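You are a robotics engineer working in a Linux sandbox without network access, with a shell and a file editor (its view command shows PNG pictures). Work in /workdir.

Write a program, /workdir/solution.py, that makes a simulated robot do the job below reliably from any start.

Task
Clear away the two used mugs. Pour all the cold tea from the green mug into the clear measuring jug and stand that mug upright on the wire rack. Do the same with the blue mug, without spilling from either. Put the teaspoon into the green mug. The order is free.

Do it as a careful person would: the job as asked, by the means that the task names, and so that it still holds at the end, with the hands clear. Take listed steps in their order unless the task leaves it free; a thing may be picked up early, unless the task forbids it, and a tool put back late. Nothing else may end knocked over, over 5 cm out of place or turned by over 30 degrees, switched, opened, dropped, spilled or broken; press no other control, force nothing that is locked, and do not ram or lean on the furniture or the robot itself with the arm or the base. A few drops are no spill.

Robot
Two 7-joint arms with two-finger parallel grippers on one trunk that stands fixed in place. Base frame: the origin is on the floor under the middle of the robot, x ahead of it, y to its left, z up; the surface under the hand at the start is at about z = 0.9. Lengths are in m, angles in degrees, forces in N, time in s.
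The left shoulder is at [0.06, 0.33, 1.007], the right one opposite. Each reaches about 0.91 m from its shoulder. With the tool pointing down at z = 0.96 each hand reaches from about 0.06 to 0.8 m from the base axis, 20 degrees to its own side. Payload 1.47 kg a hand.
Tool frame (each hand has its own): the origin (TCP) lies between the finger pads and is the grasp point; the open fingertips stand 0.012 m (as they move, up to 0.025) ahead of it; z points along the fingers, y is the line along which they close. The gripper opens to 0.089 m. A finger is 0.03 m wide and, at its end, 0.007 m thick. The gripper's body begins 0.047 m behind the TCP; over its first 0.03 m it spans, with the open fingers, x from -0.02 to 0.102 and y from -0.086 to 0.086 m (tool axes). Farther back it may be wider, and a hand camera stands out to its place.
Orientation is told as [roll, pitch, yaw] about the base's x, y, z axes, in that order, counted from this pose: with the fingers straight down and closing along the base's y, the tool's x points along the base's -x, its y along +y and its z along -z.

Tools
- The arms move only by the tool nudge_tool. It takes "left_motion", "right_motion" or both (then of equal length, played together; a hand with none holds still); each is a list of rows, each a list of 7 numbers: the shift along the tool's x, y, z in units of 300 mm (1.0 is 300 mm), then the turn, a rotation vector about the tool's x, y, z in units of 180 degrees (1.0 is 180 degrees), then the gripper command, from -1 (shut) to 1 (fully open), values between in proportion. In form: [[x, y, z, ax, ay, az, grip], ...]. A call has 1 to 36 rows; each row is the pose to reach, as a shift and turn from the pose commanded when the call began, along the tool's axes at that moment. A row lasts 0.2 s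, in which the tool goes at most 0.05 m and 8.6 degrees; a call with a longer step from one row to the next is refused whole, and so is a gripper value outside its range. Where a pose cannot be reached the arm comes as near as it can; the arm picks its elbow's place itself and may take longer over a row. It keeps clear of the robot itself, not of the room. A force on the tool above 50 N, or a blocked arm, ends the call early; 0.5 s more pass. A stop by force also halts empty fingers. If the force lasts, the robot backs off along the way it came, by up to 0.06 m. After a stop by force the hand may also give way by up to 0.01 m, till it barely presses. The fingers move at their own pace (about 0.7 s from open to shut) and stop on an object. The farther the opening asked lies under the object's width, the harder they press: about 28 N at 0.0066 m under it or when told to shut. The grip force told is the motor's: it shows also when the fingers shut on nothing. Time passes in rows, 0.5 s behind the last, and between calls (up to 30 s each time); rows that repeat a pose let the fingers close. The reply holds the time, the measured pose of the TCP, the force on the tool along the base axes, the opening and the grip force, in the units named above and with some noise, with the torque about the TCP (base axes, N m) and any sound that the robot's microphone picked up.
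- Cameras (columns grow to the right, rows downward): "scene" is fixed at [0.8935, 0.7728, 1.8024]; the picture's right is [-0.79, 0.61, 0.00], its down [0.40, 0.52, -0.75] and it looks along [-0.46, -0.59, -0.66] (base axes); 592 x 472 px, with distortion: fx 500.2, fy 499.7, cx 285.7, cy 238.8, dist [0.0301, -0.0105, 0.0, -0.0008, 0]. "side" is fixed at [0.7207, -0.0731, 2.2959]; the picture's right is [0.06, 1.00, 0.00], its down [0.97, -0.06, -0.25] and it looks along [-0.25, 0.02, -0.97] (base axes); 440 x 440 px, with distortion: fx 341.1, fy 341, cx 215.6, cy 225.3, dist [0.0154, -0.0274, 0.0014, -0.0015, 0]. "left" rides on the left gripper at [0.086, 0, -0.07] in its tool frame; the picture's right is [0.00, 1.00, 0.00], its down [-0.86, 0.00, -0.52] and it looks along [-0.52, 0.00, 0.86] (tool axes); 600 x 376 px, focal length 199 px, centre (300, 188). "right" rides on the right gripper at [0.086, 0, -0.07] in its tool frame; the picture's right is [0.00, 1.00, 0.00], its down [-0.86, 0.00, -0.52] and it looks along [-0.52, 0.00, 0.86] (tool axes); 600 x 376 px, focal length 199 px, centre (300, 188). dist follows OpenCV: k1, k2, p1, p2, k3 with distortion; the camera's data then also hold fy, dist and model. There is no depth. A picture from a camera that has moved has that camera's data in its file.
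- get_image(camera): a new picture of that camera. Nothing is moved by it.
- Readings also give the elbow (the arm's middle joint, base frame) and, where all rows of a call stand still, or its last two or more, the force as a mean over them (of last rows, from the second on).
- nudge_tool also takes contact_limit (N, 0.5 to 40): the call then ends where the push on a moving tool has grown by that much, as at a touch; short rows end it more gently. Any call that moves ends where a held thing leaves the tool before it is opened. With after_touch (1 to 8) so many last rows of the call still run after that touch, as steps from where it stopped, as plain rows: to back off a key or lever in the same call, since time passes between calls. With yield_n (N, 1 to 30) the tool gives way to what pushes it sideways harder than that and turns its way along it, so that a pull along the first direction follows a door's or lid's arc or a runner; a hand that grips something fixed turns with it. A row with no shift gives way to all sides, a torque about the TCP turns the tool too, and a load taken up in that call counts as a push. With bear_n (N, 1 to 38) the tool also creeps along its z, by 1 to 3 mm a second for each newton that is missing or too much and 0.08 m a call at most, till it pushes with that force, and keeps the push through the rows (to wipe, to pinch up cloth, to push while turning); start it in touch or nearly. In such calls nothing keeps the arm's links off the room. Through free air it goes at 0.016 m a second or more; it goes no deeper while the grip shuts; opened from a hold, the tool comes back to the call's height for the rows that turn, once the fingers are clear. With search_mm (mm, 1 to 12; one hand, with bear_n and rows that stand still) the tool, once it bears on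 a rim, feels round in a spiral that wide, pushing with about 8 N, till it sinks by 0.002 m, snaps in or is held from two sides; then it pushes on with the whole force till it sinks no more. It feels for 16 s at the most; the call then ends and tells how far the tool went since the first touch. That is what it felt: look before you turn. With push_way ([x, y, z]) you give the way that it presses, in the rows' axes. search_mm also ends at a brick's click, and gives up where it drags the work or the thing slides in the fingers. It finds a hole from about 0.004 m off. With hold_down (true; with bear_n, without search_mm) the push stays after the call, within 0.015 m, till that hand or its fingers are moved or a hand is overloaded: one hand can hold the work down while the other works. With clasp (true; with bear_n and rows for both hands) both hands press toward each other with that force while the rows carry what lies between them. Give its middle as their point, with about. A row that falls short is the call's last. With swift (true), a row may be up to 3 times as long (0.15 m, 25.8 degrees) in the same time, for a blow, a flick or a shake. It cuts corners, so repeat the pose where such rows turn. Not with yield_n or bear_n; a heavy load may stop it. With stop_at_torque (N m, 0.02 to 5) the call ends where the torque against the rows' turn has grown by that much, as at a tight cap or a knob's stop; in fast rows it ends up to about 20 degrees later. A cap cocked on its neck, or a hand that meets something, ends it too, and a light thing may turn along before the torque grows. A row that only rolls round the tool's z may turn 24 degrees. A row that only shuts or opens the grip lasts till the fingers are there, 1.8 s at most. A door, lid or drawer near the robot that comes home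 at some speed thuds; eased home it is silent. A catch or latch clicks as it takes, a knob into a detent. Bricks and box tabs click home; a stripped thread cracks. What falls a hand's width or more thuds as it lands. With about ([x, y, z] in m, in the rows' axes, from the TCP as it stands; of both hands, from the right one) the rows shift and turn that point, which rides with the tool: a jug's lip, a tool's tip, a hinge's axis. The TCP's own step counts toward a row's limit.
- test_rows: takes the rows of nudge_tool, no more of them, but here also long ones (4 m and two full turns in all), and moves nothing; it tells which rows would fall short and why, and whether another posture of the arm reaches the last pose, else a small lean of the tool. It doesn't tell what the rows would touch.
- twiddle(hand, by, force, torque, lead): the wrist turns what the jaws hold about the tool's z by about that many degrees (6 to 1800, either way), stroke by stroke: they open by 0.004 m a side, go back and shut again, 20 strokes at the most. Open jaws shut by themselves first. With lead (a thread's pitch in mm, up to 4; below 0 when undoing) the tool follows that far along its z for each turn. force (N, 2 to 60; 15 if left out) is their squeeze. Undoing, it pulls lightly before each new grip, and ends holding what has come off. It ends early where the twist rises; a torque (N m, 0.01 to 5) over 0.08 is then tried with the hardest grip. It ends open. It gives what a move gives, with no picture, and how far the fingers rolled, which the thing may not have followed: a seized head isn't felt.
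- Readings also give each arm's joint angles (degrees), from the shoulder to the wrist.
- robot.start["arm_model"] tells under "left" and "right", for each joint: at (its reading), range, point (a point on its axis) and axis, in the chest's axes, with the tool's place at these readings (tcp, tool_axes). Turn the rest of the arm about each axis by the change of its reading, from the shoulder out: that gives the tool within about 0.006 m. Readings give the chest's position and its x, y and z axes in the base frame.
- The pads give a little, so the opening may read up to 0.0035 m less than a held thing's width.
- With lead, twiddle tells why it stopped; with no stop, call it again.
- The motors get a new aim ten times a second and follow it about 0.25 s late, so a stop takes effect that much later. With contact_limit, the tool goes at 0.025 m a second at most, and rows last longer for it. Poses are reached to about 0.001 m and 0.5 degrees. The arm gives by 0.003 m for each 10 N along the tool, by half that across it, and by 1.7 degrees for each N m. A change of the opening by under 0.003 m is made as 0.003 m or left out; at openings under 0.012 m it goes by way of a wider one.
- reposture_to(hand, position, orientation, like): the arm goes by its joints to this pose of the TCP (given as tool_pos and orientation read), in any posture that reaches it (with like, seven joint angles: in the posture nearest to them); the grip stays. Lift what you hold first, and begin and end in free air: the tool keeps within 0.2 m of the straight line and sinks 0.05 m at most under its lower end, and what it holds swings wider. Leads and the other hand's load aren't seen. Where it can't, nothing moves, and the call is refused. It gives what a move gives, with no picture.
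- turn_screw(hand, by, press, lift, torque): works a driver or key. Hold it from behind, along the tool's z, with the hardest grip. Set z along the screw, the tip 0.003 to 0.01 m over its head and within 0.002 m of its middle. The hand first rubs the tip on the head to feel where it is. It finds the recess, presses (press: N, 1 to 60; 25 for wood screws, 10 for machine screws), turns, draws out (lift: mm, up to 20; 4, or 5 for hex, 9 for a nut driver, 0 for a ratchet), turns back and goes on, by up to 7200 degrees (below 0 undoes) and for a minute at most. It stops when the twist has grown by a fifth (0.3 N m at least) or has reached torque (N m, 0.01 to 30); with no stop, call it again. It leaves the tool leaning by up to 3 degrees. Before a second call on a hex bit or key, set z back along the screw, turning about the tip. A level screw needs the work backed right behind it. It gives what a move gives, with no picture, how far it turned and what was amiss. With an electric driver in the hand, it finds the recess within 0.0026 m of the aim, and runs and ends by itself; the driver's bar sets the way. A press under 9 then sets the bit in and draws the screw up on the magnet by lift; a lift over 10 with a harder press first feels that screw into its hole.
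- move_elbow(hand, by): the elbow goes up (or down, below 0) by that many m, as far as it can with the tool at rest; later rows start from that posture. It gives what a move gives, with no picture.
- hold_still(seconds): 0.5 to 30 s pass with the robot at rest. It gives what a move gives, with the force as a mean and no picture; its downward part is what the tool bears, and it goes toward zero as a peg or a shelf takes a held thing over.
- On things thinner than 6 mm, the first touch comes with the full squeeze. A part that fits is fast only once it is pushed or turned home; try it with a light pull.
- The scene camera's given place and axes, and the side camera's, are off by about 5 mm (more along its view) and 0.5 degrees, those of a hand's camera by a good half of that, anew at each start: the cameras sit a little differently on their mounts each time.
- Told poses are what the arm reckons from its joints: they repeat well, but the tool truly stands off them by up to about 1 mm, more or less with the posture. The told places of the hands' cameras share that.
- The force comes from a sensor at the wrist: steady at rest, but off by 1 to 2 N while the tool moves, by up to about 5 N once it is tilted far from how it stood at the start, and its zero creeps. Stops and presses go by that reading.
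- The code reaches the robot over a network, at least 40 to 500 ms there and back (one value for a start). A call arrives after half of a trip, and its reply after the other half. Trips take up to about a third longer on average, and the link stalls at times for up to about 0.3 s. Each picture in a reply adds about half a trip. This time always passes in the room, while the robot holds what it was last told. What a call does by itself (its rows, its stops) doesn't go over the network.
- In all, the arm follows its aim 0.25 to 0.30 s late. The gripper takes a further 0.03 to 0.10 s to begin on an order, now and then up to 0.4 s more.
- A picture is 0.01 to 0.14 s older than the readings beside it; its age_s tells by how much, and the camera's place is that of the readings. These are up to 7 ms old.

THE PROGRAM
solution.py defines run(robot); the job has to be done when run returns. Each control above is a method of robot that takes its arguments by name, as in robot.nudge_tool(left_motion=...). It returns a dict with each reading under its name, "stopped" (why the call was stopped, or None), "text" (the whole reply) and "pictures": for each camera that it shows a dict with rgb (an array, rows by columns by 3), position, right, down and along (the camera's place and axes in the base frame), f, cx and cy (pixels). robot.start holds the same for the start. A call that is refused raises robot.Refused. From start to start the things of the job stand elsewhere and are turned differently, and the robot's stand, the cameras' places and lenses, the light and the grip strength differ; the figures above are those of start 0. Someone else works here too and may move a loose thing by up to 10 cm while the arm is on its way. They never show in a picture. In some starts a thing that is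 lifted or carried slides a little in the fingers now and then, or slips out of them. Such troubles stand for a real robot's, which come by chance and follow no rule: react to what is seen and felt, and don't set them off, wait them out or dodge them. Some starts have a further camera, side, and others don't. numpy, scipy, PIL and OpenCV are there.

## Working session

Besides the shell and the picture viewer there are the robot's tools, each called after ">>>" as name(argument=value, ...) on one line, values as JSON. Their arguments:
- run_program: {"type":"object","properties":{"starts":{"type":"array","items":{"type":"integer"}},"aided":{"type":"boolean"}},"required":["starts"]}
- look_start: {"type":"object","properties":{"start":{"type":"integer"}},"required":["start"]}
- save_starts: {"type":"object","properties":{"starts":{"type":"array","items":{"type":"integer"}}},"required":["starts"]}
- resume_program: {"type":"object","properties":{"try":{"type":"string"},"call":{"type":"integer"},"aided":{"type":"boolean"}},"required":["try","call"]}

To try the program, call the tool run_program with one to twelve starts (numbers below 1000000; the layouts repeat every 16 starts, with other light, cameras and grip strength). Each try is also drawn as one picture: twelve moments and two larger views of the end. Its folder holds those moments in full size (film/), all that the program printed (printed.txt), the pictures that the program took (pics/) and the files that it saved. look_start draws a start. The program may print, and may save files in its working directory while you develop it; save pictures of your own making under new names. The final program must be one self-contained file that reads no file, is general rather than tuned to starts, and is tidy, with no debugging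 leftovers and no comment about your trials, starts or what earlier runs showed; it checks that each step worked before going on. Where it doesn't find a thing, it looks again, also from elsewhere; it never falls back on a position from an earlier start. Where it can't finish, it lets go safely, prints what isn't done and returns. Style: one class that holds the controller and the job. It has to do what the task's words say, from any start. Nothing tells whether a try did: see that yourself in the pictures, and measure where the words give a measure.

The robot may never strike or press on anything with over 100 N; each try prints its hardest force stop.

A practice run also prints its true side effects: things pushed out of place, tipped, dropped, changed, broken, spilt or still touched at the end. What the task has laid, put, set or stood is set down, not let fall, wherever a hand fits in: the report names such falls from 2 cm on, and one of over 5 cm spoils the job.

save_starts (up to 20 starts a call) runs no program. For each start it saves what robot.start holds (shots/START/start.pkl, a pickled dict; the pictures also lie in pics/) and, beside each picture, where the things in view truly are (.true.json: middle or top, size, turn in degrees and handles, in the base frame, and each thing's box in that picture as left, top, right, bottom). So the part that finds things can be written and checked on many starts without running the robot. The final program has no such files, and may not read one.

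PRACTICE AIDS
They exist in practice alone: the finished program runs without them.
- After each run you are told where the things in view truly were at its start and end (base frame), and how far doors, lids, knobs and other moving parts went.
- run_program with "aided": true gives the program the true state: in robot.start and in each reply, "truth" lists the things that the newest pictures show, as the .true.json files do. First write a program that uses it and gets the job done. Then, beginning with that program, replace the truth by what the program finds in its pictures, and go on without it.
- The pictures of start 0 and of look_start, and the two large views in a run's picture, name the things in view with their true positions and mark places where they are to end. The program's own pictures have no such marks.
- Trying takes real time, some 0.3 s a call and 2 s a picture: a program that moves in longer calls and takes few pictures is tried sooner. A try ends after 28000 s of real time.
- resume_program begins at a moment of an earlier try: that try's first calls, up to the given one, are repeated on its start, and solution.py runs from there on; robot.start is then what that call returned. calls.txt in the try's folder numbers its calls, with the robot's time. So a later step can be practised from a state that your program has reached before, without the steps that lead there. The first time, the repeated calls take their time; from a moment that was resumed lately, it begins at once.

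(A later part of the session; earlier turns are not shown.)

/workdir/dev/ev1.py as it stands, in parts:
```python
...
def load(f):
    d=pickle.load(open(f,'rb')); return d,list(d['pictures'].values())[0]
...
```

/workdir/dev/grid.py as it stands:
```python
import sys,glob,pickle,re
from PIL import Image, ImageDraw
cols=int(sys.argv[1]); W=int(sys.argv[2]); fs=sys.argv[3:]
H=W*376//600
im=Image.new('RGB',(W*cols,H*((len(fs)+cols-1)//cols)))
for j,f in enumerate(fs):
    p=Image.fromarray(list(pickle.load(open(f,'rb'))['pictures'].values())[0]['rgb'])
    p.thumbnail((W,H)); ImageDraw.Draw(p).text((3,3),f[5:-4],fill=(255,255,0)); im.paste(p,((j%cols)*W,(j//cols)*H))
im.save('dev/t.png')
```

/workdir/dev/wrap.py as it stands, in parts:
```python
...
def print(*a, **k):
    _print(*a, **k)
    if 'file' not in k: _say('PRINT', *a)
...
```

>>> run_program(starts=[0,2,3,4,5,6,7,8,9,10,11,12], aided=true)

```text
start 0: the program crashed; ended at 416 s after 215 calls; force stops 0; side effects: teaspoon is still touched; picture: runs/009_start0/film.png
truly, at the start (base frame, m): mug middle [0.403, 0.49, 0.947], turned 137.0 degrees; measuring jug middle [0.665, 0.02, 0.972], turned 0.0 degrees; rack top [0.538, -0.573, 0.918], turned 90.0 degrees; mug middle [0.477, -0.102, 0.947], turned 90.0 degrees; teaspoon middle [0.487, 0.141, 0.906], turned -167.0 degrees
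truly, at the end (base frame, m): mug middle [0.536, -0.472, 0.965], turned 139.0 degrees; measuring jug middle [0.665, 0.02, 0.972], turned 0.0 degrees; rack top [0.538, -0.573, 0.918], turned 90.0 degrees; mug middle [0.562, -0.649, 0.965], turned -14.0 degrees; teaspoon middle [0.436, 0.089, 0.936], turned 46.0 degrees; pastry brush middle [0.712, 0.105, 0.906], turned 4.0 degrees; side plate middle [0.708, 0.279, 0.916], turned -70.0 degrees; side plate middle [0.708, 0.28, 0.91], turned -90.0 degrees
truly, parts that move: right cupboard drawer slides from 0 (shut) to 475 (open) mm: 0 at the start, 0 to 0 on the way, 0 at the end; kitchen scale tare button slides from 0 (shut) to 2 (open) mm: -0 at the start, -0 to -0 on the way, -0 at the end; top drawer slides from 0 (shut) to 475 (open) mm: 0 at the start, 0 to 0 on the way, 0 at the end; left middle cupboard door turns from 0 (shut) to 108 (open) degrees: 0 at the start, 0 to 0 on the way, 0 at the end
Trying again: the grip on the teaspoon failed
Trying again: the green mug was not found standing
Traceback (most recent call last):
  File "solution.py", line 1141, in run
    spy = _Spy(robot); spy.job = TeaClearer(spy); spy.job.work()
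                                                  ~~~~~~~~~~~~^^
  File "solution.py", line 1078, in work
    self.persist(self.stow_spoon)
    ~~~~~~~~~~~~^^^^^^^^^^^^^^^^^
  File "solution.py", line 1065, in persist
    if step(*arguments) is not False:
       ~~~~^^^^^^^^^^^^
  File "solution.py", line 1039, in stow_spoon
    self.drop_in_spoon(hand, mug)
    ~~~~~~~~~~~~~~~~~~^^^^^^^^^^^
  File "solution.py", line 1014, in drop_in_spoon
    if self.hover_over(hand, mug) is None:
       ~~~~~~~~~~~~~~~^^^^^^^^^^^
  File "solution.py", line 644, in hover_over
    toward = outward(hand, mug.rim)
  File "solution.py", line 330, in outward
    return azimuth(np.subtract(place[:2], SHOULDER[hand][:2]))
                               ~~~~~^^^^
TypeError: 'NoneType' object is not subscriptable

start 2: the program crashed; ended at 938 s after 469 calls; force stops 0; side effects: teaspoon is still touched; picture: runs/009_start2/film.png
truly, at the start (base frame, m): mug middle [0.356, 0.403, 0.947], turned -179.0 degrees; measuring jug middle [0.615, 0.07, 0.972], turned 0.0 degrees; rack top [0.45, -0.35, 0.918], turned -90.0 degrees; mug middle [0.455, -0.044, 0.947], turned 76.0 degrees; teaspoon middle [0.393, 0.13, 0.906], turned -142.0 degrees
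truly, at the end (base frame, m): mug middle [0.444, -0.256, 0.965], turned 157.0 degrees; measuring jug middle [0.615, 0.07, 0.972], turned 0.0 degrees; rack top [0.45, -0.35, 0.918], turned -90.0 degrees; mug middle [0.472, -0.418, 0.965], turned -52.0 degrees; teaspoon middle [0.346, -0.295, 1.205], turned 170.0 degrees; cooling rack middle [0.45, -0.35, 0.909], turned -90.0 degrees
truly, parts that move: right cupboard drawer slides from 0 (shut) to 475 (open) mm: 0 at the start, 0 to 0 on the way, 0 at the end; top drawer slides from 0 (shut) to 475 (open) mm: 0 at the start, 0 to 0 on the way, 0 at the end
Trying again: tea is left in the blue mug
Trying again: tea is left in the blue mug
Trying again: tea is left in the blue mug
Trying again: tea is left in the blue mug
Trying again: tea is left in the blue mug
Trying again: the right hand fell short of its goal
Traceback (most recent call last):
  File "solution.py", line 1065, in persist
    if step(*arguments) is not False:
       ~~~~^^^^^^^^^^^^
  File "solution.py", line 1043, in stow_spoon
    place = self.turn_spoon(spoon)
  File "solution.py", line 996, in turn_spoon
    self.pick_spoon(hand, spoon, 0, flip)
    ~~~~~~~~~~~~~~~^^^^^^^^^^^^^^^^^^^^^^
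  File "solution.py", line 962, in pick_spoon
    self.move(hand, raised(self.stance(hand), 0.03))
    ~~~~~~~~~^^^^^^^^^^^^^^^^^^^^^^^^^^^^^^^^^^^^^^^
  File "solution.py", line 488, in move
    self.follow(hand, route([self.stance(hand), *stances], *pace))
    ~~~~~~~~~~~^^^^^^^^^^^^^^^^^^^^^^^^^^^^^^^^^^^^^^^^^^^^^^^^^^^
  File "solution.py", line 483, in follow
    raise RuntimeError(f"the {hand} hand fell short of its goal")
RuntimeError: the right hand fell short of its goal

During handling of the above exception, another exception occurred:

Traceback (most recent call last):
  File "solution.py", line 1141, in run
    spy = _Spy(robot); spy.job = TeaClearer(spy); spy.job.work()
                                                  ~~~~~~~~~~~~^^
  File "solution.py", line 1078, in work
    self.persist(self.stow_spoon)
    ~~~~~~~~~~~~^^^^^^^^^^^^^^^^^
  File "solution.py", line 1069, in persist
    self.recover()
    ~~~~~~~~~~~~^^
  File "solution.py", line 1059, in recover
    self.lay_spoon(hand)
    ~~~~~~~~~~~~~~^^^^^^
  File "solution.py", line 980, in lay_spoon
    raise RuntimeError("there is no way to lay the teaspoon down")
RuntimeError: there is no way to lay the teaspoon down

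start 3: the program ran to its end; ended at 575 s after 291 calls; force stops 0; side effects: teaspoon on the floor; teaspoon was dropped, not set down; picture: runs/009_start3/film.png
truly, at the start (base frame, m): mug middle [0.402, 0.42, 0.947], turned -94.0 degrees; measuring jug middle [0.665, 0.07, 0.972], turned 0.0 degrees; rack top [0.479, -0.345, 0.918], turned 86.0 degrees; mug middle [0.444, -0.01, 0.947], turned 82.0 degrees; teaspoon middle [0.373, 0.171, 0.906], turned -95.0 degrees
truly, at the end (base frame, m): mug middle [0.493, -0.248, 0.965], turned 127.0 degrees; measuring jug middle [0.665, 0.07, 0.972], turned 0.0 degrees; rack top [0.479, -0.345, 0.918], turned 86.0 degrees; mug middle [0.496, -0.428, 0.965], turned -43.0 degrees; teaspoon middle [0.186, 0.154, 0.041], turned 10.0 degrees
truly, parts that move: right cupboard drawer slides from 0 (shut) to 475 (open) mm: 0 at the start, 0 to 0 on the way, 0 at the end; top drawer slides from 0 (shut) to 475 (open) mm: 0 at the start, 0 to 0 on the way, 0 at the end; second drawer slides from 0 (shut) to 475 (open) mm: 0 at the start, 0 to 0 on the way, 0 at the end
Trying again: the green mug slipped out of the left hand
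Trying again: the teaspoon slipped out of the left hand
Trying again: the teaspoon was not found
Trying again: the teaspoon was not found
Trying again: the teaspoon was not found
Trying again: the teaspoon was not found
Trying again: the teaspoon was not found
Trying again: the teaspoon was not found
Not done: the teaspoon is not in the green mug

start 4: the program ran to its end; ended at 542 s after 264 calls; force stops 0; side effects: none; picture: runs/009_start4/film.png
truly, at the start (base frame, m): mug middle [0.435, 0.266, 0.947], turned 123.0 degrees; measuring jug middle [0.615, -0.03, 0.972], turned 0.0 degrees; rack top [0.43, -0.429, 0.918], turned -83.0 degrees; mug middle [0.361, -0.067, 0.947], turned 62.0 degrees; teaspoon middle [0.419, 0.106, 0.906], turned 158.0 degrees; cooling rack middle [0.43, -0.429, 0.909], turned -83.0 degrees
truly, at the end (base frame, m): mug middle [0.422, -0.322, 0.965], turned 122.0 degrees; measuring jug middle [0.615, -0.03, 0.972], turned 0.0 degrees; rack top [0.43, -0.429, 0.918], turned -83.0 degrees; mug middle [0.451, -0.507, 0.965], turned -93.0 degrees; teaspoon middle [0.425, -0.33, 0.981], turned -46.0 degrees; cooling rack middle [0.43, -0.429, 0.909], turned -83.0 degrees
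truly, parts that move: top drawer slides from 0 (shut) to 475 (open) mm: 0 at the start, 0 to 0 on the way, 0 at the end
Trying again: the teaspoon slipped out of the left hand
Trying again: the teaspoon slipped out of the right hand
Trying again: the teaspoon was not found
Trying again: neither hand has a way to the teaspoon
Trying again: neither hand has a way to the teaspoon
Trying again: the teaspoon was not found
Trying again: the teaspoon was not found
Not done: the teaspoon is not in the green mug

start 5: the program ran to its end; ended at 382 s after 183 calls; force stops 0; side effects: none; picture: runs/009_start5/film.png
truly, at the start (base frame, m): mug middle [0.393, 0.42, 0.947], turned 174.0 degrees; measuring jug middle [0.665, 0.07, 0.972], turned 0.0 degrees; rack top [0.488, -0.523, 0.918], turned 72.0 degrees; mug middle [0.476, -0.117, 0.947], turned -21.0 degrees; teaspoon middle [0.552, 0.225, 0.906], turned 89.0 degrees
truly, at the end (base frame, m): mug middle [0.518, -0.423, 0.965], turned 122.0 degrees; measuring jug middle [0.665, 0.07, 0.972], turned 0.0 degrees; rack top [0.488, -0.523, 0.918], turned 72.0 degrees; mug middle [0.487, -0.606, 0.965], turned -57.0 degrees; teaspoon middle [0.578, 0.225, 0.906], turned 94.0 degrees; cooling rack middle [0.488, -0.523, 0.909], turned 72.0 degrees
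truly, parts that move: right cupboard drawer slides from 0 (shut) to 475 (open) mm: 0 at the start, 0 to 0 on the way, 0 at the end; kitchen scale tare button slides from 0 (shut) to 2 (open) mm: -0 at the start, -0 to -0 on the way, -0 at the end; top drawer slides from 0 (shut) to 475 (open) mm: 0 at the start, 0 to 0 on the way, 0 at the end
Trying again: the grip on the teaspoon failed
Trying again: neither hand has a way to the teaspoon
Trying again: neither hand has a way to the teaspoon
Trying again: neither hand has a way to the teaspoon
Trying again: neither hand has a way to the teaspoon
Trying again: neither hand has a way to the teaspoon
Trying again: neither hand has a way to the teaspoon
Not done: the teaspoon is not in the green mug

start 6: the program crashed; ended at 251 s after 154 calls; force stops 0; side effects: teaspoon is still touched; picture: runs/009_start6/film.png
truly, at the start (base frame, m): mug middle [0.403, 0.468, 0.947], turned 28.0 degrees; measuring jug middle [0.615, 0.02, 0.972], turned 0.0 degrees; rack top [0.449, -0.604, 0.918], turned 67.0 degrees; mug middle [0.414, -0.12, 0.947], turned -86.0 degrees; teaspoon middle [0.361, -0.002, 0.906], turned -157.0 degrees
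truly, at the end (base frame, m): mug middle [0.492, -0.534, 0.965], turned -79.0 degrees; measuring jug middle [0.615, 0.02, 0.972], turned 0.0 degrees; rack top [0.449, -0.604, 0.918], turned 67.0 degrees; mug middle [0.421, -0.665, 0.965], turned 148.0 degrees; teaspoon middle [0.346, -0.3, 1.206], turned -175.0 degrees
truly, parts that move: right cupboard drawer slides from 0 (shut) to 475 (open) mm: 0 at the start, 0 to 0 on the way, 0 at the end; kitchen scale tare button slides from 0 (shut) to 2 (open) mm: -0 at the start, -0 to -0 on the way, -0 at the end; top drawer slides from 0 (shut) to 475 (open) mm: 0 at the start, 0 to 0 on the way, 0 at the end
Trying again: the grip on the teaspoon failed
Trying again: the grip on the teaspoon failed
Trying again: there is no way to lay the teaspoon down
Traceback (most recent call last):
  File "solution.py", line 1065, in persist
    if step(*arguments) is not False:
       ~~~~^^^^^^^^^^^^
  File "solution.py", line 1043, in stow_spoon
    place = self.turn_spoon(spoon)
  File "solution.py", line 997, in turn_spoon
    return self.lay_spoon(hand)
           ~~~~~~~~~~~~~~^^^^^^
  File "solution.py", line 980, in lay_spoon
    raise RuntimeError("there is no way to lay the teaspoon down")
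RuntimeError: there is no way to lay the teaspoon down

During handling of the above exception, another exception occurred:

Traceback (most recent call last):
  File "solution.py", line 1141, in run
    spy = _Spy(robot); spy.job = TeaClearer(spy); spy.job.work()
                                                  ~~~~~~~~~~~~^^
  File "solution.py", line 1078, in work
    self.persist(self.stow_spoon)
    ~~~~~~~~~~~~^^^^^^^^^^^^^^^^^
  File "solution.py", line 1069, in persist
    self.recover()
    ~~~~~~~~~~~~^^
  File "solution.py", line 1059, in recover
    self.lay_spoon(hand)
    ~~~~~~~~~~~~~~^^^^^^
  File "solution.py", line 980, in lay_spoon
    raise RuntimeError("there is no way to lay the teaspoon down")
RuntimeError: there is no way to lay the teaspoon down

start 7: the program ran to its end; ended at 472 s after 248 calls; force stops 0; side effects: teaspoon on the floor; teaspoon was dropped, not set down; picture: runs/009_start7/film.png
truly, at the start (base frame, m): mug middle [0.486, 0.206, 0.947], turned 38.0 degrees; measuring jug middle [0.715, 0.02, 0.972], turned 0.0 degrees; rack top [0.512, -0.422, 0.918], turned 92.0 degrees; mug middle [0.513, -0.126, 0.947], turned -179.0 degrees; teaspoon middle [0.467, 0.051, 0.906], turned 147.0 degrees; cooling rack middle [0.512, -0.422, 0.909], turned 92.0 degrees
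truly, at the end (base frame, m): mug middle [0.53, -0.319, 0.965], turned -43.0 degrees; measuring jug middle [0.715, 0.02, 0.972], turned 0.0 degrees; rack top [0.512, -0.422, 0.918], turned 92.0 degrees; mug middle [0.524, -0.493, 0.965], turned 146.0 degrees; teaspoon middle [0.096, 0.26, 0.034], turned -117.0 degrees
truly, parts that move: right cupboard drawer slides from 0 (shut) to 475 (open) mm: 0 at the start, 0 to 0 on the way, 0 at the end; top drawer slides from 0 (shut) to 475 (open) mm: 0 at the start, 0 to 0 on the way, 0 at the end; left middle cupboard door turns from 0 (shut) to 108 (open) degrees: 0 at the start, 0 to 0 on the way, 0 at the end
Trying again: the teaspoon slipped out of the left hand
Trying again: the grip on the teaspoon failed
Trying again: the teaspoon slipped out of the left hand
Trying again: the teaspoon was not found
Trying again: the teaspoon was not found
Trying again: the teaspoon was not found
Trying again: the teaspoon was not found
Not done: the teaspoon is not in the green mug

start 8: the program ran to its end; ended at 274 s after 137 calls; force stops 0; side effects: none; picture: runs/009_start8/film.png
truly, at the start (base frame, m): mug middle [0.375, 0.392, 0.947], turned -14.0 degrees; measuring jug middle [0.615, 0.02, 0.972], turned 0.0 degrees; rack top [0.451, -0.435, 0.918], turned 87.0 degrees; mug middle [0.467, -0.143, 0.947], turned 36.0 degrees; teaspoon middle [0.392, 0.035, 0.906], turned -13.0 degrees; cooling rack middle [0.451, -0.435, 0.909], turned 87.0 degrees
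truly, at the end (base frame, m): mug middle [0.48, -0.354, 0.965], turned -33.0 degrees; measuring jug middle [0.615, 0.02, 0.972], turned 0.0 degrees; rack top [0.451, -0.435, 0.918], turned 87.0 degrees; mug middle [0.453, -0.512, 0.965], turned -94.0 degrees; teaspoon middle [0.448, -0.344, 0.985], turned -2.0 degrees; cooling rack middle [0.451, -0.435, 0.909], turned 87.0 degrees
truly, parts that move: top drawer slides from 0 (shut) to 475 (open) mm: 0 at the start, 0 to 0 on the way, 0 at the end
Trying again: the grip on the teaspoon failed
Done.

start 9: the program crashed; ended at 206 s after 101 calls; force stops 0; side effects: none; picture: runs/009_start9/film.png
truly, at the start (base frame, m): mug middle [0.384, 0.348, 0.947], turned 147.0 degrees; measuring jug middle [0.615, 0.02, 0.972], turned 0.0 degrees; rack top [0.426, -0.505, 0.918], turned 97.0 degrees; mug middle [0.453, -0.063, 0.947], turned 76.0 degrees; teaspoon middle [0.335, 0.183, 0.906], turned -99.0 degrees
truly, at the end (base frame, m): mug middle [0.404, -0.361, 0.965], turned 143.0 degrees; measuring jug middle [0.615, 0.02, 0.972], turned 0.0 degrees; rack top [0.426, -0.505, 0.918], turned 97.0 degrees; mug middle [0.441, -0.593, 0.965], turned -71.0 degrees; teaspoon middle [0.356, 0.181, 0.906], turned -110.0 degrees; side plate middle [0.658, 0.279, 0.916], turned -70.0 degrees; side plate middle [0.658, 0.28, 0.91], turned -90.0 degrees; pastry brush middle [0.662, 0.105, 0.906], turned 4.0 degrees; top drawer middle [0.532, 0.4, 0.779], slid to 0.0 (shut 0.0, open 0.475)
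truly, parts that move: right cupboard drawer slides from 0 (shut) to 475 (open) mm: 0 at the start, 0 to 0 on the way, 0 at the end; top drawer slides from 0 (shut) to 475 (open) mm: 0 at the start, 0 to 0 on the way, 0 at the end; second drawer slides from 0 (shut) to 475 (open) mm: 0 at the start, 0 to 0 on the way, 0 at the end
Trying again: the grip on the teaspoon failed
Traceback (most recent call last):
  File "solution.py", line 1065, in persist
    if step(*arguments) is not False:
       ~~~~^^^^^^^^^^^^
  File "solution.py", line 1043, in stow_spoon
    place = self.turn_spoon(spoon)
  File "solution.py", line 996, in turn_spoon
    self.pick_spoon(hand, spoon, 0, flip)
    ~~~~~~~~~~~~~~~^^^^^^^^^^^^^^^^^^^^^^
  File "solution.py", line 957, in pick_spoon
    raise RuntimeError("the grip on the teaspoon failed")
RuntimeError: the grip on the teaspoon failed

During handling of the above exception, another exception occurred:

Traceback (most recent call last):
  File "solution.py", line 1141, in run
    spy = _Spy(robot); spy.job = TeaClearer(spy); spy.job.work()
                                                  ~~~~~~~~~~~~^^
  File "solution.py", line 1078, in work
    self.persist(self.stow_spoon)
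    ~~~~~~~~~~~~^^^^^^^^^^^^^^^^^
  File "solution.py", line 1069, in persist
    self.recover()
    ~~~~~~~~~~~~^^
  File "solution.py", line 1055, in recover
    self.move(hand, raised(at, max(CRUISE - at[2], 0)))
    ~~~~~~~~~^^^^^^^^^^^^^^^^^^^^^^^^^^^^^^^^^^^^^^^^^^
  File "solution.py", line 488, in move
    self.follow(hand, route([self.stance(hand), *stances], *pace))
    ~~~~~~~~~~~^^^^^^^^^^^^^^^^^^^^^^^^^^^^^^^^^^^^^^^^^^^^^^^^^^^
  File "solution.py", line 483, in follow
    raise RuntimeError(f"the {hand} hand fell short of its goal")
RuntimeError: the right hand fell short of its goal

start 10: the program ran to its end; ended at 287 s after 152 calls; force stops 0; side effects: none; picture: runs/009_start10/film.png
truly, at the start (base frame, m): mug middle [0.468, 0.424, 0.947], turned 23.0 degrees; measuring jug middle [0.504, -0.074, 0.972], turned 140.0 degrees; rack top [0.519, -0.631, 0.918], turned 93.0 degrees; mug middle [0.531, -0.282, 0.947], turned 65.0 degrees; teaspoon middle [0.438, 0.224, 0.906], turned 30.0 degrees
truly, at the end (base frame, m): mug middle [0.401, 0.023, 0.947], turned -109.0 degrees; measuring jug middle [0.504, -0.074, 0.972], turned 140.0 degrees; rack top [0.519, -0.631, 0.918], turned 93.0 degrees; mug middle [0.545, -0.702, 0.965], turned -23.0 degrees; teaspoon middle [0.438, 0.224, 0.906], turned 30.0 degrees; cooling rack middle [0.519, -0.631, 0.909], turned 93.0 degrees
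truly, parts that move: right cupboard drawer slides from 0 (shut) to 475 (open) mm: 0 at the start, 0 to 0 on the way, 0 at the end; kitchen scale tare button slides from 0 (shut) to 2 (open) mm: -0 at the start, -0 to -0 on the way, -0 at the end; top drawer slides from 0 (shut) to 475 (open) mm: 0 at the start, 0 to 0 on the way, 0 at the end
Trying again: the right hand has no way to the green mug
Trying again: the right hand has no way to the green mug
Trying again: the green mug is gone from under the hand
Trying again: the right hand has no way to the green mug
Not done: the green mug is not on the rack; the teaspoon is not in the green mug

start 11: the program crashed; ended at 356 s after 179 calls; force stops 0; side effects: teaspoon is still touched; picture: runs/009_start11/film.png
truly, at the start (base frame, m): mug middle [0.4, 0.15, 0.947], turned 9.0 degrees; measuring jug middle [0.665, 0.02, 0.972], turned 0.0 degrees; rack top [0.546, -0.569, 0.918], turned 85.0 degrees; mug middle [0.469, -0.179, 0.947], turned 103.0 degrees; teaspoon middle [0.457, 0.003, 0.906], turned 49.0 degrees
truly, at the end (base frame, m): mug middle [0.544, -0.48, 0.965], turned -172.0 degrees; measuring jug middle [0.665, 0.02, 0.972], turned 0.0 degrees; rack top [0.546, -0.569, 0.918], turned 85.0 degrees; mug middle [0.564, -0.64, 0.965], turned -7.0 degrees; teaspoon middle [0.455, 0.056, 0.935], turned 58.0 degrees; pastry brush middle [0.712, 0.105, 0.906], turned 4.0 degrees; side plate middle [0.708, 0.279, 0.916], turned -70.0 degrees; side plate middle [0.708, 0.28, 0.91], turned -90.0 degrees; fruit cake middle [0.786, -0.2, 0.93]; cake tin middle [0.785, -0.2, 0.937], turned -90.0 degrees; glace cherry middle [0.859, 0.089, 0.916], turned 60.0 degrees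; glace cherry middle [0.867, 0.108, 0.916], turned 10.0 degrees; top drawer middle [0.582, 0.4, 0.779], slid to 0.0 (shut 0.0, open 0.475); cherry dish middle [0.872, 0.095, 0.915], turned -90.0 degrees; glace cherry middle [0.878, 0.082, 0.916], turned -90.0 degrees
truly, parts that move: right cupboard drawer slides from 0 (shut) to 475 (open) mm: 0 at the start, 0 to 0 on the way, 0 at the end; kitchen scale tare button slides from 0 (shut) to 2 (open) mm: -0 at the start, -0 to -0 on the way, -0 at the end; top drawer slides from 0 (shut) to 475 (open) mm: 0 at the start, 0 to 0 on the way, 0 at the end; left middle cupboard door turns from 0 (shut) to 108 (open) degrees: 0 at the start, 0 to 0 on the way, 0 at the end
Trying again: the green mug was not found standing
Traceback (most recent call last):
  File "solution.py", line 1141, in run
    spy = _Spy(robot); spy.job = TeaClearer(spy); spy.job.work()
                                                  ~~~~~~~~~~~~^^
  File "solution.py", line 1078, in work
    self.persist(self.stow_spoon)
    ~~~~~~~~~~~~^^^^^^^^^^^^^^^^^
  File "solution.py", line 1065, in persist
    if step(*arguments) is not False:
       ~~~~^^^^^^^^^^^^
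  File "solution.py", line 1039, in stow_spoon
    self.drop_in_spoon(hand, mug)
    ~~~~~~~~~~~~~~~~~~^^^^^^^^^^^
  File "solution.py", line 1014, in drop_in_spoon
    if self.hover_over(hand, mug) is None:
       ~~~~~~~~~~~~~~~^^^^^^^^^^^
  File "solution.py", line 644, in hover_over
    toward = outward(hand, mug.rim)
  File "solution.py", line 330, in outward
    return azimuth(np.subtract(place[:2], SHOULDER[hand][:2]))
                               ~~~~~^^^^
TypeError: 'NoneType' object is not subscriptable

start 12: the program ran to its end; ended at 214 s after 110 calls; force stops 0; side effects: none; picture: runs/009_start12/film.png
truly, at the start (base frame, m): mug middle [0.423, 0.437, 0.947], turned 3.0 degrees; measuring jug middle [0.665, 0.02, 0.972], turned 0.0 degrees; rack top [0.476, -0.412, 0.918], turned 90.0 degrees; mug middle [0.493, -0.073, 0.947], turned 77.0 degrees; teaspoon middle [0.495, 0.142, 0.906], turned 49.0 degrees
truly, at the end (base frame, m): mug middle [0.501, -0.324, 0.965], turned -27.0 degrees; measuring jug middle [0.665, 0.02, 0.972], turned 0.0 degrees; rack top [0.476, -0.412, 0.918], turned 90.0 degrees; mug middle [0.494, -0.469, 0.965], turned 38.0 degrees; teaspoon middle [0.466, -0.317, 0.986], turned 1.0 degrees; cooling rack middle [0.476, -0.412, 0.909], turned 90.0 degrees
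truly, parts that move: right cupboard drawer slides from 0 (shut) to 475 (open) mm: 0 at the start, 0 to 0 on the way, 0 at the end; top drawer slides from 0 (shut) to 475 (open) mm: 0 at the start, 0 to 0 on the way, 0 at the end
Done.
```

```bash
cd /workdir && for s in 0 5 6 7 8 9; do echo "== $s"; grep -n -B5 "grip on the teaspoon failed" runs/009_start$s/log.txt | cut -c1-200 | head -13; done
```

```text
== 0
210-       find_spoon [0.6034, [0.485, 0.142, 0.906], 194.0]
211-109 206.4 left pick_spoon<turn_spoon<stow_spoon [0.5114, 0.1487, 0.941] q [-12, 6, 35, 116, -4, 60, 39] F [0.3, -0.3, 0.1] w 0.0336  
212-110 209.5 left feel<pick_spoon<turn_spoon [0.5124, 0.1486, 0.925] q [-12, 7, 35, 117, -4, 57, 39] F [-0.1, -0.1, 0.9] w 0.034 stopped in row 12 (left hand): the force on the tool changed by as muc
213-111 210.8 left pick_spoon<turn_spoon<stow_spoon [0.5126, 0.1489, 0.9272] q [-12, 7, 35, 117, -5, 57, 39] F [-0.1, -0.2, 0.2] w 0.0336  
214-112 212.1 left set_fingers<pick_spoon<turn_spoon [0.5144, 0.1476, 0.9334] q [-12, 6, 35, 116, -4, 58, 39] F [0.7, -1.3, 8.9] w 0.0  
215:PRINT Trying again: the grip on the teaspoon failed
== 5
217-       find_spoon [0.8372, [0.55, 0.225, 0.906], 90.0]
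218-115 231.0 left pick_spoon<turn_spoon<stow_spoon [0.5498, 0.1969, 0.9397] q [-14, 10, 30, 111, -6, 60, 109] F [-0.2, 0.0, 0.5] w 0.0343  
219-116 234.2 left feel<pick_spoon<turn_spoon [0.5502, 0.1971, 0.9243] q [-13, 11, 30, 112, -6, 58, 110] F [-0.9, -0.1, 1.0] w 0.0343 stopped in row 12 (left hand): the force on the tool changed by as
220-117 235.7 left pick_spoon<turn_spoon<stow_spoon [0.5506, 0.1973, 0.9266] q [-13, 11, 30, 112, -6, 59, 110] F [-0.1, 0.1, 0.6] w 0.0343  
221-118 237.1 left set_fingers<pick_spoon<turn_spoon [0.5519, 0.1965, 0.9327] q [-13, 11, 30, 111, -6, 59, 110] F [-1.1, 0.3, 8.9] w 0.0  
222:PRINT Trying again: the grip on the teaspoon failed
== 6
212-       find_spoon [0.6186, [0.359, -0.002, 0.906], 204.0]
213-110 187.1 right pick_spoon<turn_spoon<stow_spoon [0.3852, 0.0096, 0.9405] q [33, 2, 13, 119, 0, 59, 22] F [0.1, -0.1, -0.2] w 0.0341  
214-111 189.9 right feel<pick_spoon<turn_spoon [0.3844, 0.0097, 0.925] q [33, 3, 14, 121, -1, 56, 23] F [-0.3, 0.3, 0.0] w 0.0341 stopped in row 11 (right hand): the force on the tool changed by as mu
215-112 191.1 right pick_spoon<turn_spoon<stow_spoon [0.3845, 0.0097, 0.9278] q [33, 2, 14, 121, -1, 56, 23] F [-0.1, 0.0, -0.4] w 0.0341  
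216-113 192.2 right set_fingers<pick_spoon<turn_spoon [0.3856, 0.011, 0.9335] q [33, 2, 14, 120, -1, 57, 23] F [-0.1, 0.3, 8.2] w 0.0  
217:PRINT Trying again: the grip on the teaspoon failed
--
233-       find_spoon [0.5849, [0.363, -0.008, 0.906], 200.0]
234-125 209.7 right pick_spoon<turn_spoon<stow_spoon [0.3893, 0.002, 0.9419] q [36, 1, 10, 120, 0, 59, 26] F [0.3, 0.0, -0.3] w 0.0341  
235-126 212.7 right feel<pick_spoon<turn_spoon [0.3893, 0.0018, 0.9248] q [36, 2, 10, 122, 0, 56, 25] F [-0.2, -0.1, 0.2] w 0.0341 stopped in row 12 (right hand): the force on the tool changed by as m
236-127 213.9 right pick_spoon<turn_spoon<stow_spoon [0.3894, 0.0017, 0.9271] q [36, 2, 10, 122, 0, 56, 25] F [0.1, 0.3, -0.6] w 0.0341  
237-128 215.1 right set_fingers<pick_spoon<turn_spoon [0.3909, 0.0036, 0.9333] q [36, 2, 10, 120, 0, 57, 25] F [0.2, 0.2, 8.3] w 0.0  
238:PRINT Trying again: the grip on the teaspoon failed
== 7
199-       find_spoon [0.725, [0.457, 0.032, 0.906], 164.0]
200-107 192.7 left pick_spoon<turn_spoon<stow_spoon [0.4839, 0.0244, 0.9404] q [20, 12, 17, 107, -4, 61, 22] F [0.3, 0.0, 0.1] w 0.0336  
201-108 195.4 left feel<pick_spoon<turn_spoon [0.4842, 0.0243, 0.9248] q [20, 13, 17, 109, -4, 59, 23] F [0.3, -0.2, 0.6] w 0.0336 stopped in row 11 (left hand): the force on the tool changed by as mu
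202-109 196.6 left pick_spoon<turn_spoon<stow_spoon [0.4839, 0.0243, 0.9271] q [20, 13, 17, 109, -4, 59, 23] F [0.1, -0.3, -0.1] w 0.0336  
203-110 197.8 left set_fingers<pick_spoon<turn_spoon [0.4839, 0.0243, 0.9271] q [20, 13, 17, 109, -4, 59, 23] F [0.2, -0.3, 0.1] w 0.0  
204:PRINT Trying again: the grip on the teaspoon failed
== 8
190-       find_spoon [0.8648, [0.391, 0.034, 0.906], 348.0]
191-100 201.3 right pick_spoon<stow_spoon [0.3533, 0.0418, 0.9445] q [-24, -48, 85, 135, 7, 37, 71] F [-0.5, -0.4, 0.4] w 0.0337  
192-101 204.5 right feel<pick_spoon<stow_spoon [0.3528, 0.0423, 0.9279] q [-26, -48, 88, 136, 8, 35, 72] F [-0.5, -0.6, 1.2] w 0.0337 stopped in row 12 (right hand): the force on the tool changed by a
193-102 205.8 right pick_spoon<stow_spoon [0.3531, 0.0422, 0.9306] q [-26, -48, 87, 135, 8, 36, 72] F [-0.4, -0.1, 0.0] w 0.0337  
194-103 207.1 right set_fingers<pick_spoon<stow_spoon [0.3528, 0.0424, 0.9305] q [-26, -48, 87, 135, 8, 36, 72] F [-0.3, -0.1, 0.1] w 0.0  
195:PRINT Trying again: the grip on the teaspoon failed
== 9
182-       find_spoon [0.8221, [0.335, 0.181, 0.906], 262.0]
183-94 193.3 right pick_spoon<turn_spoon<stow_spoon [0.339, 0.2093, 0.9417] q [32, 35, 43, 82, -24, 73, -5] F [0.6, 0.2, -0.1] w 0.0344  
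184-95 196.6 right feel<pick_spoon<turn_spoon [0.3388, 0.2094, 0.925] q [31, 35, 42, 84, -24, 70, -5] F [-0.3, 0.4, 0.2] w 0.0344 stopped in row 13 (right hand): the force on the tool changed by as mu
185-96 197.9 right pick_spoon<turn_spoon<stow_spoon [0.3384, 0.2094, 0.9277] q [31, 35, 43, 85, -24, 69, -5] F [-0.2, 0.7, -0.2] w 0.0344  
186-97 199.4 right set_fingers<pick_spoon<turn_spoon [0.3376, 0.2109, 0.9329] q [32, 35, 43, 84, -25, 70, -5] F [-1.6, 0.7, 7.5] w 0.0  
187:PRINT Trying again: the grip on the teaspoon failed
```

```bash
cd /workdir && for s in 3 4 7; do echo "== $s"; grep -n -B7 "slipped" runs/009_start$s/log.txt | cut -c1-230 ; done
```

```text
== 3
121-       fit_rim [[0.404, 0.4386, 0.9955], 0.036, 0.7778]
122-58 97.5 left set_fingers<pick_mug<clear_mug [0.4038, 0.4383, 0.9774] q [-51, -43, 52, 151, -15, 48, 87] F [-0.5, 0.5, 0.2] w 0.0781  
123-59 98.8 left pick_mug<clear_mug [0.4046, 0.4377, 1.0071] q [-50, -44, 50, 148, -15, 53, 84] F [-0.1, 0.5, -3.8] w 0.0781  
124-60   shot 23 left rim_in_hand<check_seat<pick_mug [('mug', [0.403, 0.42, 0.977], -95.0, 1)]
125-       find_mug [0.6615, [0.4066, 0.4337, 1.0251]]
126-       fit_rim [[0.4055, 0.4384, 1.0251], 0.0359, 0.7639]
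127-61 100.8 left travel<peer<pour [0.4055, 0.4362, 1.1371] q [-49, -45, 40, 131, -16, 68, 72] F [0.3, 0.1, -0.3] w 0.0 stopped in row 6 (left hand): the held thing left the tool; the commanded pose is now the measured one 
128:PRINT Trying again: the green mug slipped out of the left hand
--
211-110 190.6 left pick_spoon<turn_spoon<stow_spoon [0.3762, 0.2027, 0.9413] q [67, -32, -41, 144, -22, 63, -53] F [-0.1, 0.2, 0.3] w 0.0337  
212-111 193.6 left feel<pick_spoon<turn_spoon [0.3761, 0.2032, 0.9245] q [67, -30, -42, 145, -23, 60, -53] F [0.2, -0.3, 0.7] w 0.034 stopped in row 12 (left hand): the force on the tool changed by as much as was asked; the comman
213-112 194.8 left pick_spoon<turn_spoon<stow_spoon [0.3761, 0.2031, 0.9269] q [67, -30, -42, 145, -23, 60, -53] F [0.0, 0.0, 0.1] w 0.0337  
214-113 196.3 left set_fingers<pick_spoon<turn_spoon [0.3764, 0.2029, 0.9271] q [67, -30, -42, 145, -22, 61, -53] F [0.0, 0.2, 0.2] w 0.0166  
215-114 197.6 left pick_spoon<turn_spoon<stow_spoon [0.3761, 0.2031, 0.9574] q [66, -33, -39, 142, -22, 66, -53] F [0.3, -0.1, -0.2] w 0.0163  
216-115   shot 38 left pick_spoon<turn_spoon<stow_spoon 
217-116 200.0 left lay_spoon<turn_spoon<stow_spoon [0.3751, 0.2019, 1.1444] q [69, -31, -32, 111, -16, 96, -55] F [0.3, 0.1, -0.1] w 0.0 stopped in row 9 (left hand): the held thing left the tool; the commanded pose is now the mea
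218:PRINT Trying again: the teaspoon slipped out of the left hand
== 4
192-101 207.7 left pick_spoon<turn_spoon<stow_spoon [0.4431, 0.0947, 0.9408] q [25, -2, 7, 124, 0, 58, 7] F [0.1, 0.3, 0.4] w 0.034  
193-102 210.7 left feel<pick_spoon<turn_spoon [0.4441, 0.0944, 0.9246] q [25, -1, 7, 125, 0, 56, 7] F [0.0, -0.1, 0.2] w 0.034 stopped in row 12 (left hand): the force on the tool changed by as much as was asked; the commanded pos
194-103 212.1 left pick_spoon<turn_spoon<stow_spoon [0.444, 0.0943, 0.9268] q [25, -1, 7, 125, 0, 56, 7] F [0.0, 0.3, 0.1] w 0.034  
195-104 213.2 left set_fingers<pick_spoon<turn_spoon [0.444, 0.0942, 0.927] q [25, -1, 7, 125, 0, 56, 8] F [0.1, 0.4, 0.8] w 0.0165  
196-105 214.6 left pick_spoon<turn_spoon<stow_spoon [0.4441, 0.0944, 0.957] q [25, -3, 7, 122, 0, 61, 7] F [0.4, 0.2, -0.1] w 0.0165  
197-106   shot 37 left pick_spoon<turn_spoon<stow_spoon 
198-107 215.9 left lay_spoon<turn_spoon<stow_spoon [0.4441, 0.0942, 0.981] q [24, -4, 7, 120, 0, 64, 7] F [0.3, 0.4, 0.5] w 0.0 stopped in row 2 (left hand): the held thing left the tool; the commanded pose is now the measured one
199:PRINT Trying again: the teaspoon slipped out of the left hand
--
233-       find_handle 120.0
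234-131 266.8 left park<make_way<choose [0.279, 0.6201, 1.2598] q [-11, -55, -21, 126, -31, 64, 17] F [-1.0, 0.3, -0.1] w 0.0888  
235-132   test every row is in reach
236-133 271.0 right travel<drop_in_spoon<stow_spoon [0.4162, -0.338, 1.1678] q [-119, 0, 118, 82, 0, 121, 0] F [-1.3, 0.3, -1.0] w 0.0129  
237-134   shot 44 right drop_in_spoon<stow_spoon [('tea', [0.407, -0.337, 1.123], -1.0, 117)]
238-135 272.7 right drop_in_spoon<stow_spoon [0.4142, -0.3361, 1.1372] q [-116, 4, 119, 90, -3, 116, 3] F [-1.6, 0.2, -1.2] w 0.0129  
239-136 276.1 right feel<drop_in_spoon<stow_spoon [0.4205, -0.3372, 1.0806] q [-115, 6, 117, 99, -4, 107, 4] F [-1.4, 0.2, -0.9] w 0.0 stopped in row 14 (right hand): the held thing left the tool; the commanded pose is now the mea
240:PRINT Trying again: the teaspoon slipped out of the right hand
== 7
174-       find_spoon [0.6713, [0.466, 0.051, 0.906], 144.0]
175-       find_spoon [0.705, [0.465, 0.052, 0.906], 146.0]
176-89 158.9 left pick_spoon<turn_spoon<stow_spoon [0.4879, 0.0364, 0.9408] q [28, 11, 7, 108, -1, 61, 1] F [0.2, 0.0, 0.1] w 0.0336  
177-90 161.8 left feel<pick_spoon<turn_spoon [0.488, 0.0363, 0.9249] q [28, 12, 7, 110, -2, 59, 2] F [0.0, -0.3, 0.4] w 0.0336 stopped in row 11 (left hand): the force on the tool changed by as much as was asked; the commanded pos
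178-91 162.9 left pick_spoon<turn_spoon<stow_spoon [0.4878, 0.0361, 0.9274] q [28, 11, 7, 110, -2, 59, 2] F [0.2, -0.2, -0.2] w 0.0336  
179-92 163.9 left set_fingers<pick_spoon<turn_spoon [0.4896, 0.0343, 0.9356] q [28, 11, 7, 109, -2, 60, 2] F [-0.2, -0.5, 11.0] w 0.0044  
180-93 165.1 left pick_spoon<turn_spoon<stow_spoon [0.4882, 0.0366, 0.9574] q [28, 10, 7, 107, -1, 63, 1] F [0.1, -0.1, -0.1] w 0.0 stopped in row 3 (left hand): the held thing left the tool; the commanded pose is now the measured
181:PRINT Trying again: the teaspoon slipped out of the left hand
--
224-125 228.6 left feel<pick_spoon<turn_spoon [0.4923, -0.0515, 0.9249] q [20, 24, 25, 94, -11, 64, 31] F [0.1, 0.0, 0.8] w 0.0336 stopped in row 11 (left hand): the force on the tool changed by as much as was asked; the commanded
225-126 229.8 left pick_spoon<turn_spoon<stow_spoon [0.4921, -0.0516, 0.9271] q [20, 24, 25, 94, -11, 64, 31] F [0.1, -0.1, -0.1] w 0.0336  
226-127 231.0 left set_fingers<pick_spoon<turn_spoon [0.4921, -0.0516, 0.9272] q [20, 24, 25, 94, -11, 64, 31] F [0.2, -0.1, 0.0] w 0.0163  
227-128 232.2 left pick_spoon<turn_spoon<stow_spoon [0.4922, -0.0511, 0.9573] q [20, 23, 26, 91, -10, 69, 30] F [0.1, -0.2, -0.4] w 0.0163  
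228-129   shot 39 left pick_spoon<turn_spoon<stow_spoon 
229-130 234.7 left lay_spoon<turn_spoon<stow_spoon [0.4919, -0.05, 1.1501] q [28, 30, 25, 47, -13, 105, 29] F [0.1, -0.3, -0.4] w 0.0163  
230-131 237.6 left travel<views<bare_places [0.3773, 0.2323, 1.221] q [12, -51, 5, 130, -1, 66, 9] F [-1.0, -1.3, -0.2] w 0.0 stopped in row 12 (left hand): the held thing left the tool; the commanded pose is now the measured one 
231:PRINT Trying again: the teaspoon slipped out of the left hand
```

```bash
cd /workdir && grep -n "tea_share" runs/009_start*/log.txt | awk '{print $1,$3}' | sed 's/runs.009_start//; s/.log.txt//' | awk '$2>0' | head -40 | tr '\n' ';'; echo; ls runs/009_start0/ | grep -n drop_in | head -3;  ls runs/009_start11/ | grep drop_in | head -3; grep -n -A4 "hover_over<drop_in" runs/009_start0/log.txt | cut -c1-200 | head -12; grep -n -B3 "fell short" runs/009_start2/log.txt | cut -c1-250; tail -3 runs/009_start9/log.txt | cut -c1-250; python3 - <<'E'
import json,pickle
t=json.load(open('shots/0/pics/000_side.true.json')) if False else None
s=pickle.load(open('shots/0/start.pkl','rb'))
print([ (j['range']) for j in s['arm_model']['right']['joints']] if 'joints' in s['arm_model']['right'] else s['arm_model']['right'])
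E
grep -h -A8 '"teaspoon"' shots/0/pics/*side.true.json | tr -d ' \n' | cut -c1-300; ls shots/0/pics
```

```text
53:shot_047_right_hover_over-drop_in_spoon.pkl
shot_042_right_hover_over-drop_in_spoon.pkl
264:152 296.7 right travel<hover_over<drop_in_spoon [0.5509, -0.4845, 1.1506] q [2, -24, -17, 129, -15, 29, 11] F [-0.6, 0.7, 0.0] w 0.0132  
265:153   shot 47 right hover_over<drop_in_spoon<stow_spoon [('tea', [0.587, -0.496, 1.126], -18.0, 1)]
266-       find_mug [0.0, [0.3999, -0.6346, 0.995]]
267-       find_mug [0.0, [0.3999, -0.6346, 1.013]]
268-154 298.5 right travel<hover_over<locate_mug [0.5498, -0.4837, 1.1507] q [2, -24, -17, 129, -15, 29, 11] F [-0.3, 0.5, 0.1] w 0.0132  
269-155   shot 48 right hover_over<locate_mug<drop_in_spoon [('tea', [0.586, -0.495, 1.126], -18.0, 1)]
852-461 922.4 right pick_spoon<turn_spoon<stow_spoon [0.4133, 0.1467, 0.9276] q [19, 33, 45, 88, -24, 69, 30] F [-0.4, 0.5, -0.3] w 0.0335  
853-462 923.8 right set_fingers<pick_spoon<turn_spoon [0.414, 0.1488, 0.9361] q [19, 32, 45, 88, -24, 69, 30] F [-0.4, 1.4, 11.1] w 0.0043  
854-463 925.5 right pick_spoon<turn_spoon<stow_spoon [0.4132, 0.1465, 0.9579] q [19, 31, 45, 85, -23, 73, 29] F [-0.5, 0.6, -0.4] w 0.0025  
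855:PRINT Trying again: the right hand fell short of its goal
99 201.7 left recover [0.2811, 0.6207, 1.2607] q [53, -80, -20, 120, -76, 111, 46] F [-0.4, -0.2, -0.3] w 0.0888  
100 204.1 right set_fingers<recover [0.3372, 0.2105, 0.9341] q [32, 35, 43, 84, -24, 71, -5] F [0.2, 0.4, -0.1] w 0.0884  
101 206.4 right recover [0.3388, 0.2085, 1.1354] q [55, 47, 36, 22, -28, 114, -13] F [0.3, 0.6, 0.0] w 0.0884  
{'at': [71.91, -19.58, -29.36, 83.82, -10.28, 113.03, -140.04], 'range': [[-175.0, 175.0], [-116.0, 118.0], [-175.0, 175.0], [-3.0, 181.0], [-175.0, 175.0], [-95.0, 178.0], [-175.0, 175.0]], 'point': [[0.06, -0.33, 0.0], [0.06, -0.33, 0.0], [0.0295, -0.4233, 0.2761], [0.0674, -0.3904, 0.2914], [0.295, -0.2179, 0.4958], [0.295, -0.2179, 0.4958], [0.3533, -0.1691, 0.3988]], 'axis': [[0.0, 0.0, 1.0], [-0.9506, 0.3105, 0.0], [-0.1041, -0.3186, 0.9422], [-0.6851, 0.7097, 0.1643], [0.7056, 0.5904, 0.3918], [-0.6418, 0.7669, 0.0002], [0.0004, 0.0005, -1.0]], 'slides': [False, False, False, False, False, False, False], 'tcp': [0.3534, -0.169, 0.249], 'tool_axes': [[-1.0, 0.0006, -0.0004], [0.0006, 1.0, 0.0005], [0.0004, 0.0005, -1.0]]}
{"time_s":0.0,"things":[{"name":"mug","centre":[0.403,0.49,0.947],"size":[0.116,0.078,0.095],"yaw":137.0,"tilt":0,"foot_top_z":[0.9,0.995],"handles":[[0.364,0.526,0.955]],"box":[334,213,362,240]},{"name":"measuringjug","centre":[0.665,0.02,0.972],"size":[0.173,0.12,0.145],"yaw":0.0,"tilt":0,"foot_to
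000_left.json
000_left.png
000_left.true.json
000_right.json
000_right.png
000_right.true.json
000_scene.json
000_scene.png
000_scene.true.json
000_side.json
000_side.png
000_side.true.json
```

```bash
cd /workdir && python3 dev/grid.py 3 500 runs/009_start2/shot_013* runs/009_start2/shot_018* $(ls runs/009_start0/shot_*hover_over-drop* | head -1) $(ls runs/009_start11/shot_*hover_over-drop* | head -1) runs/009_start3/shot_038* runs/009_start3/shot_024*
```

```text
(no output)
```

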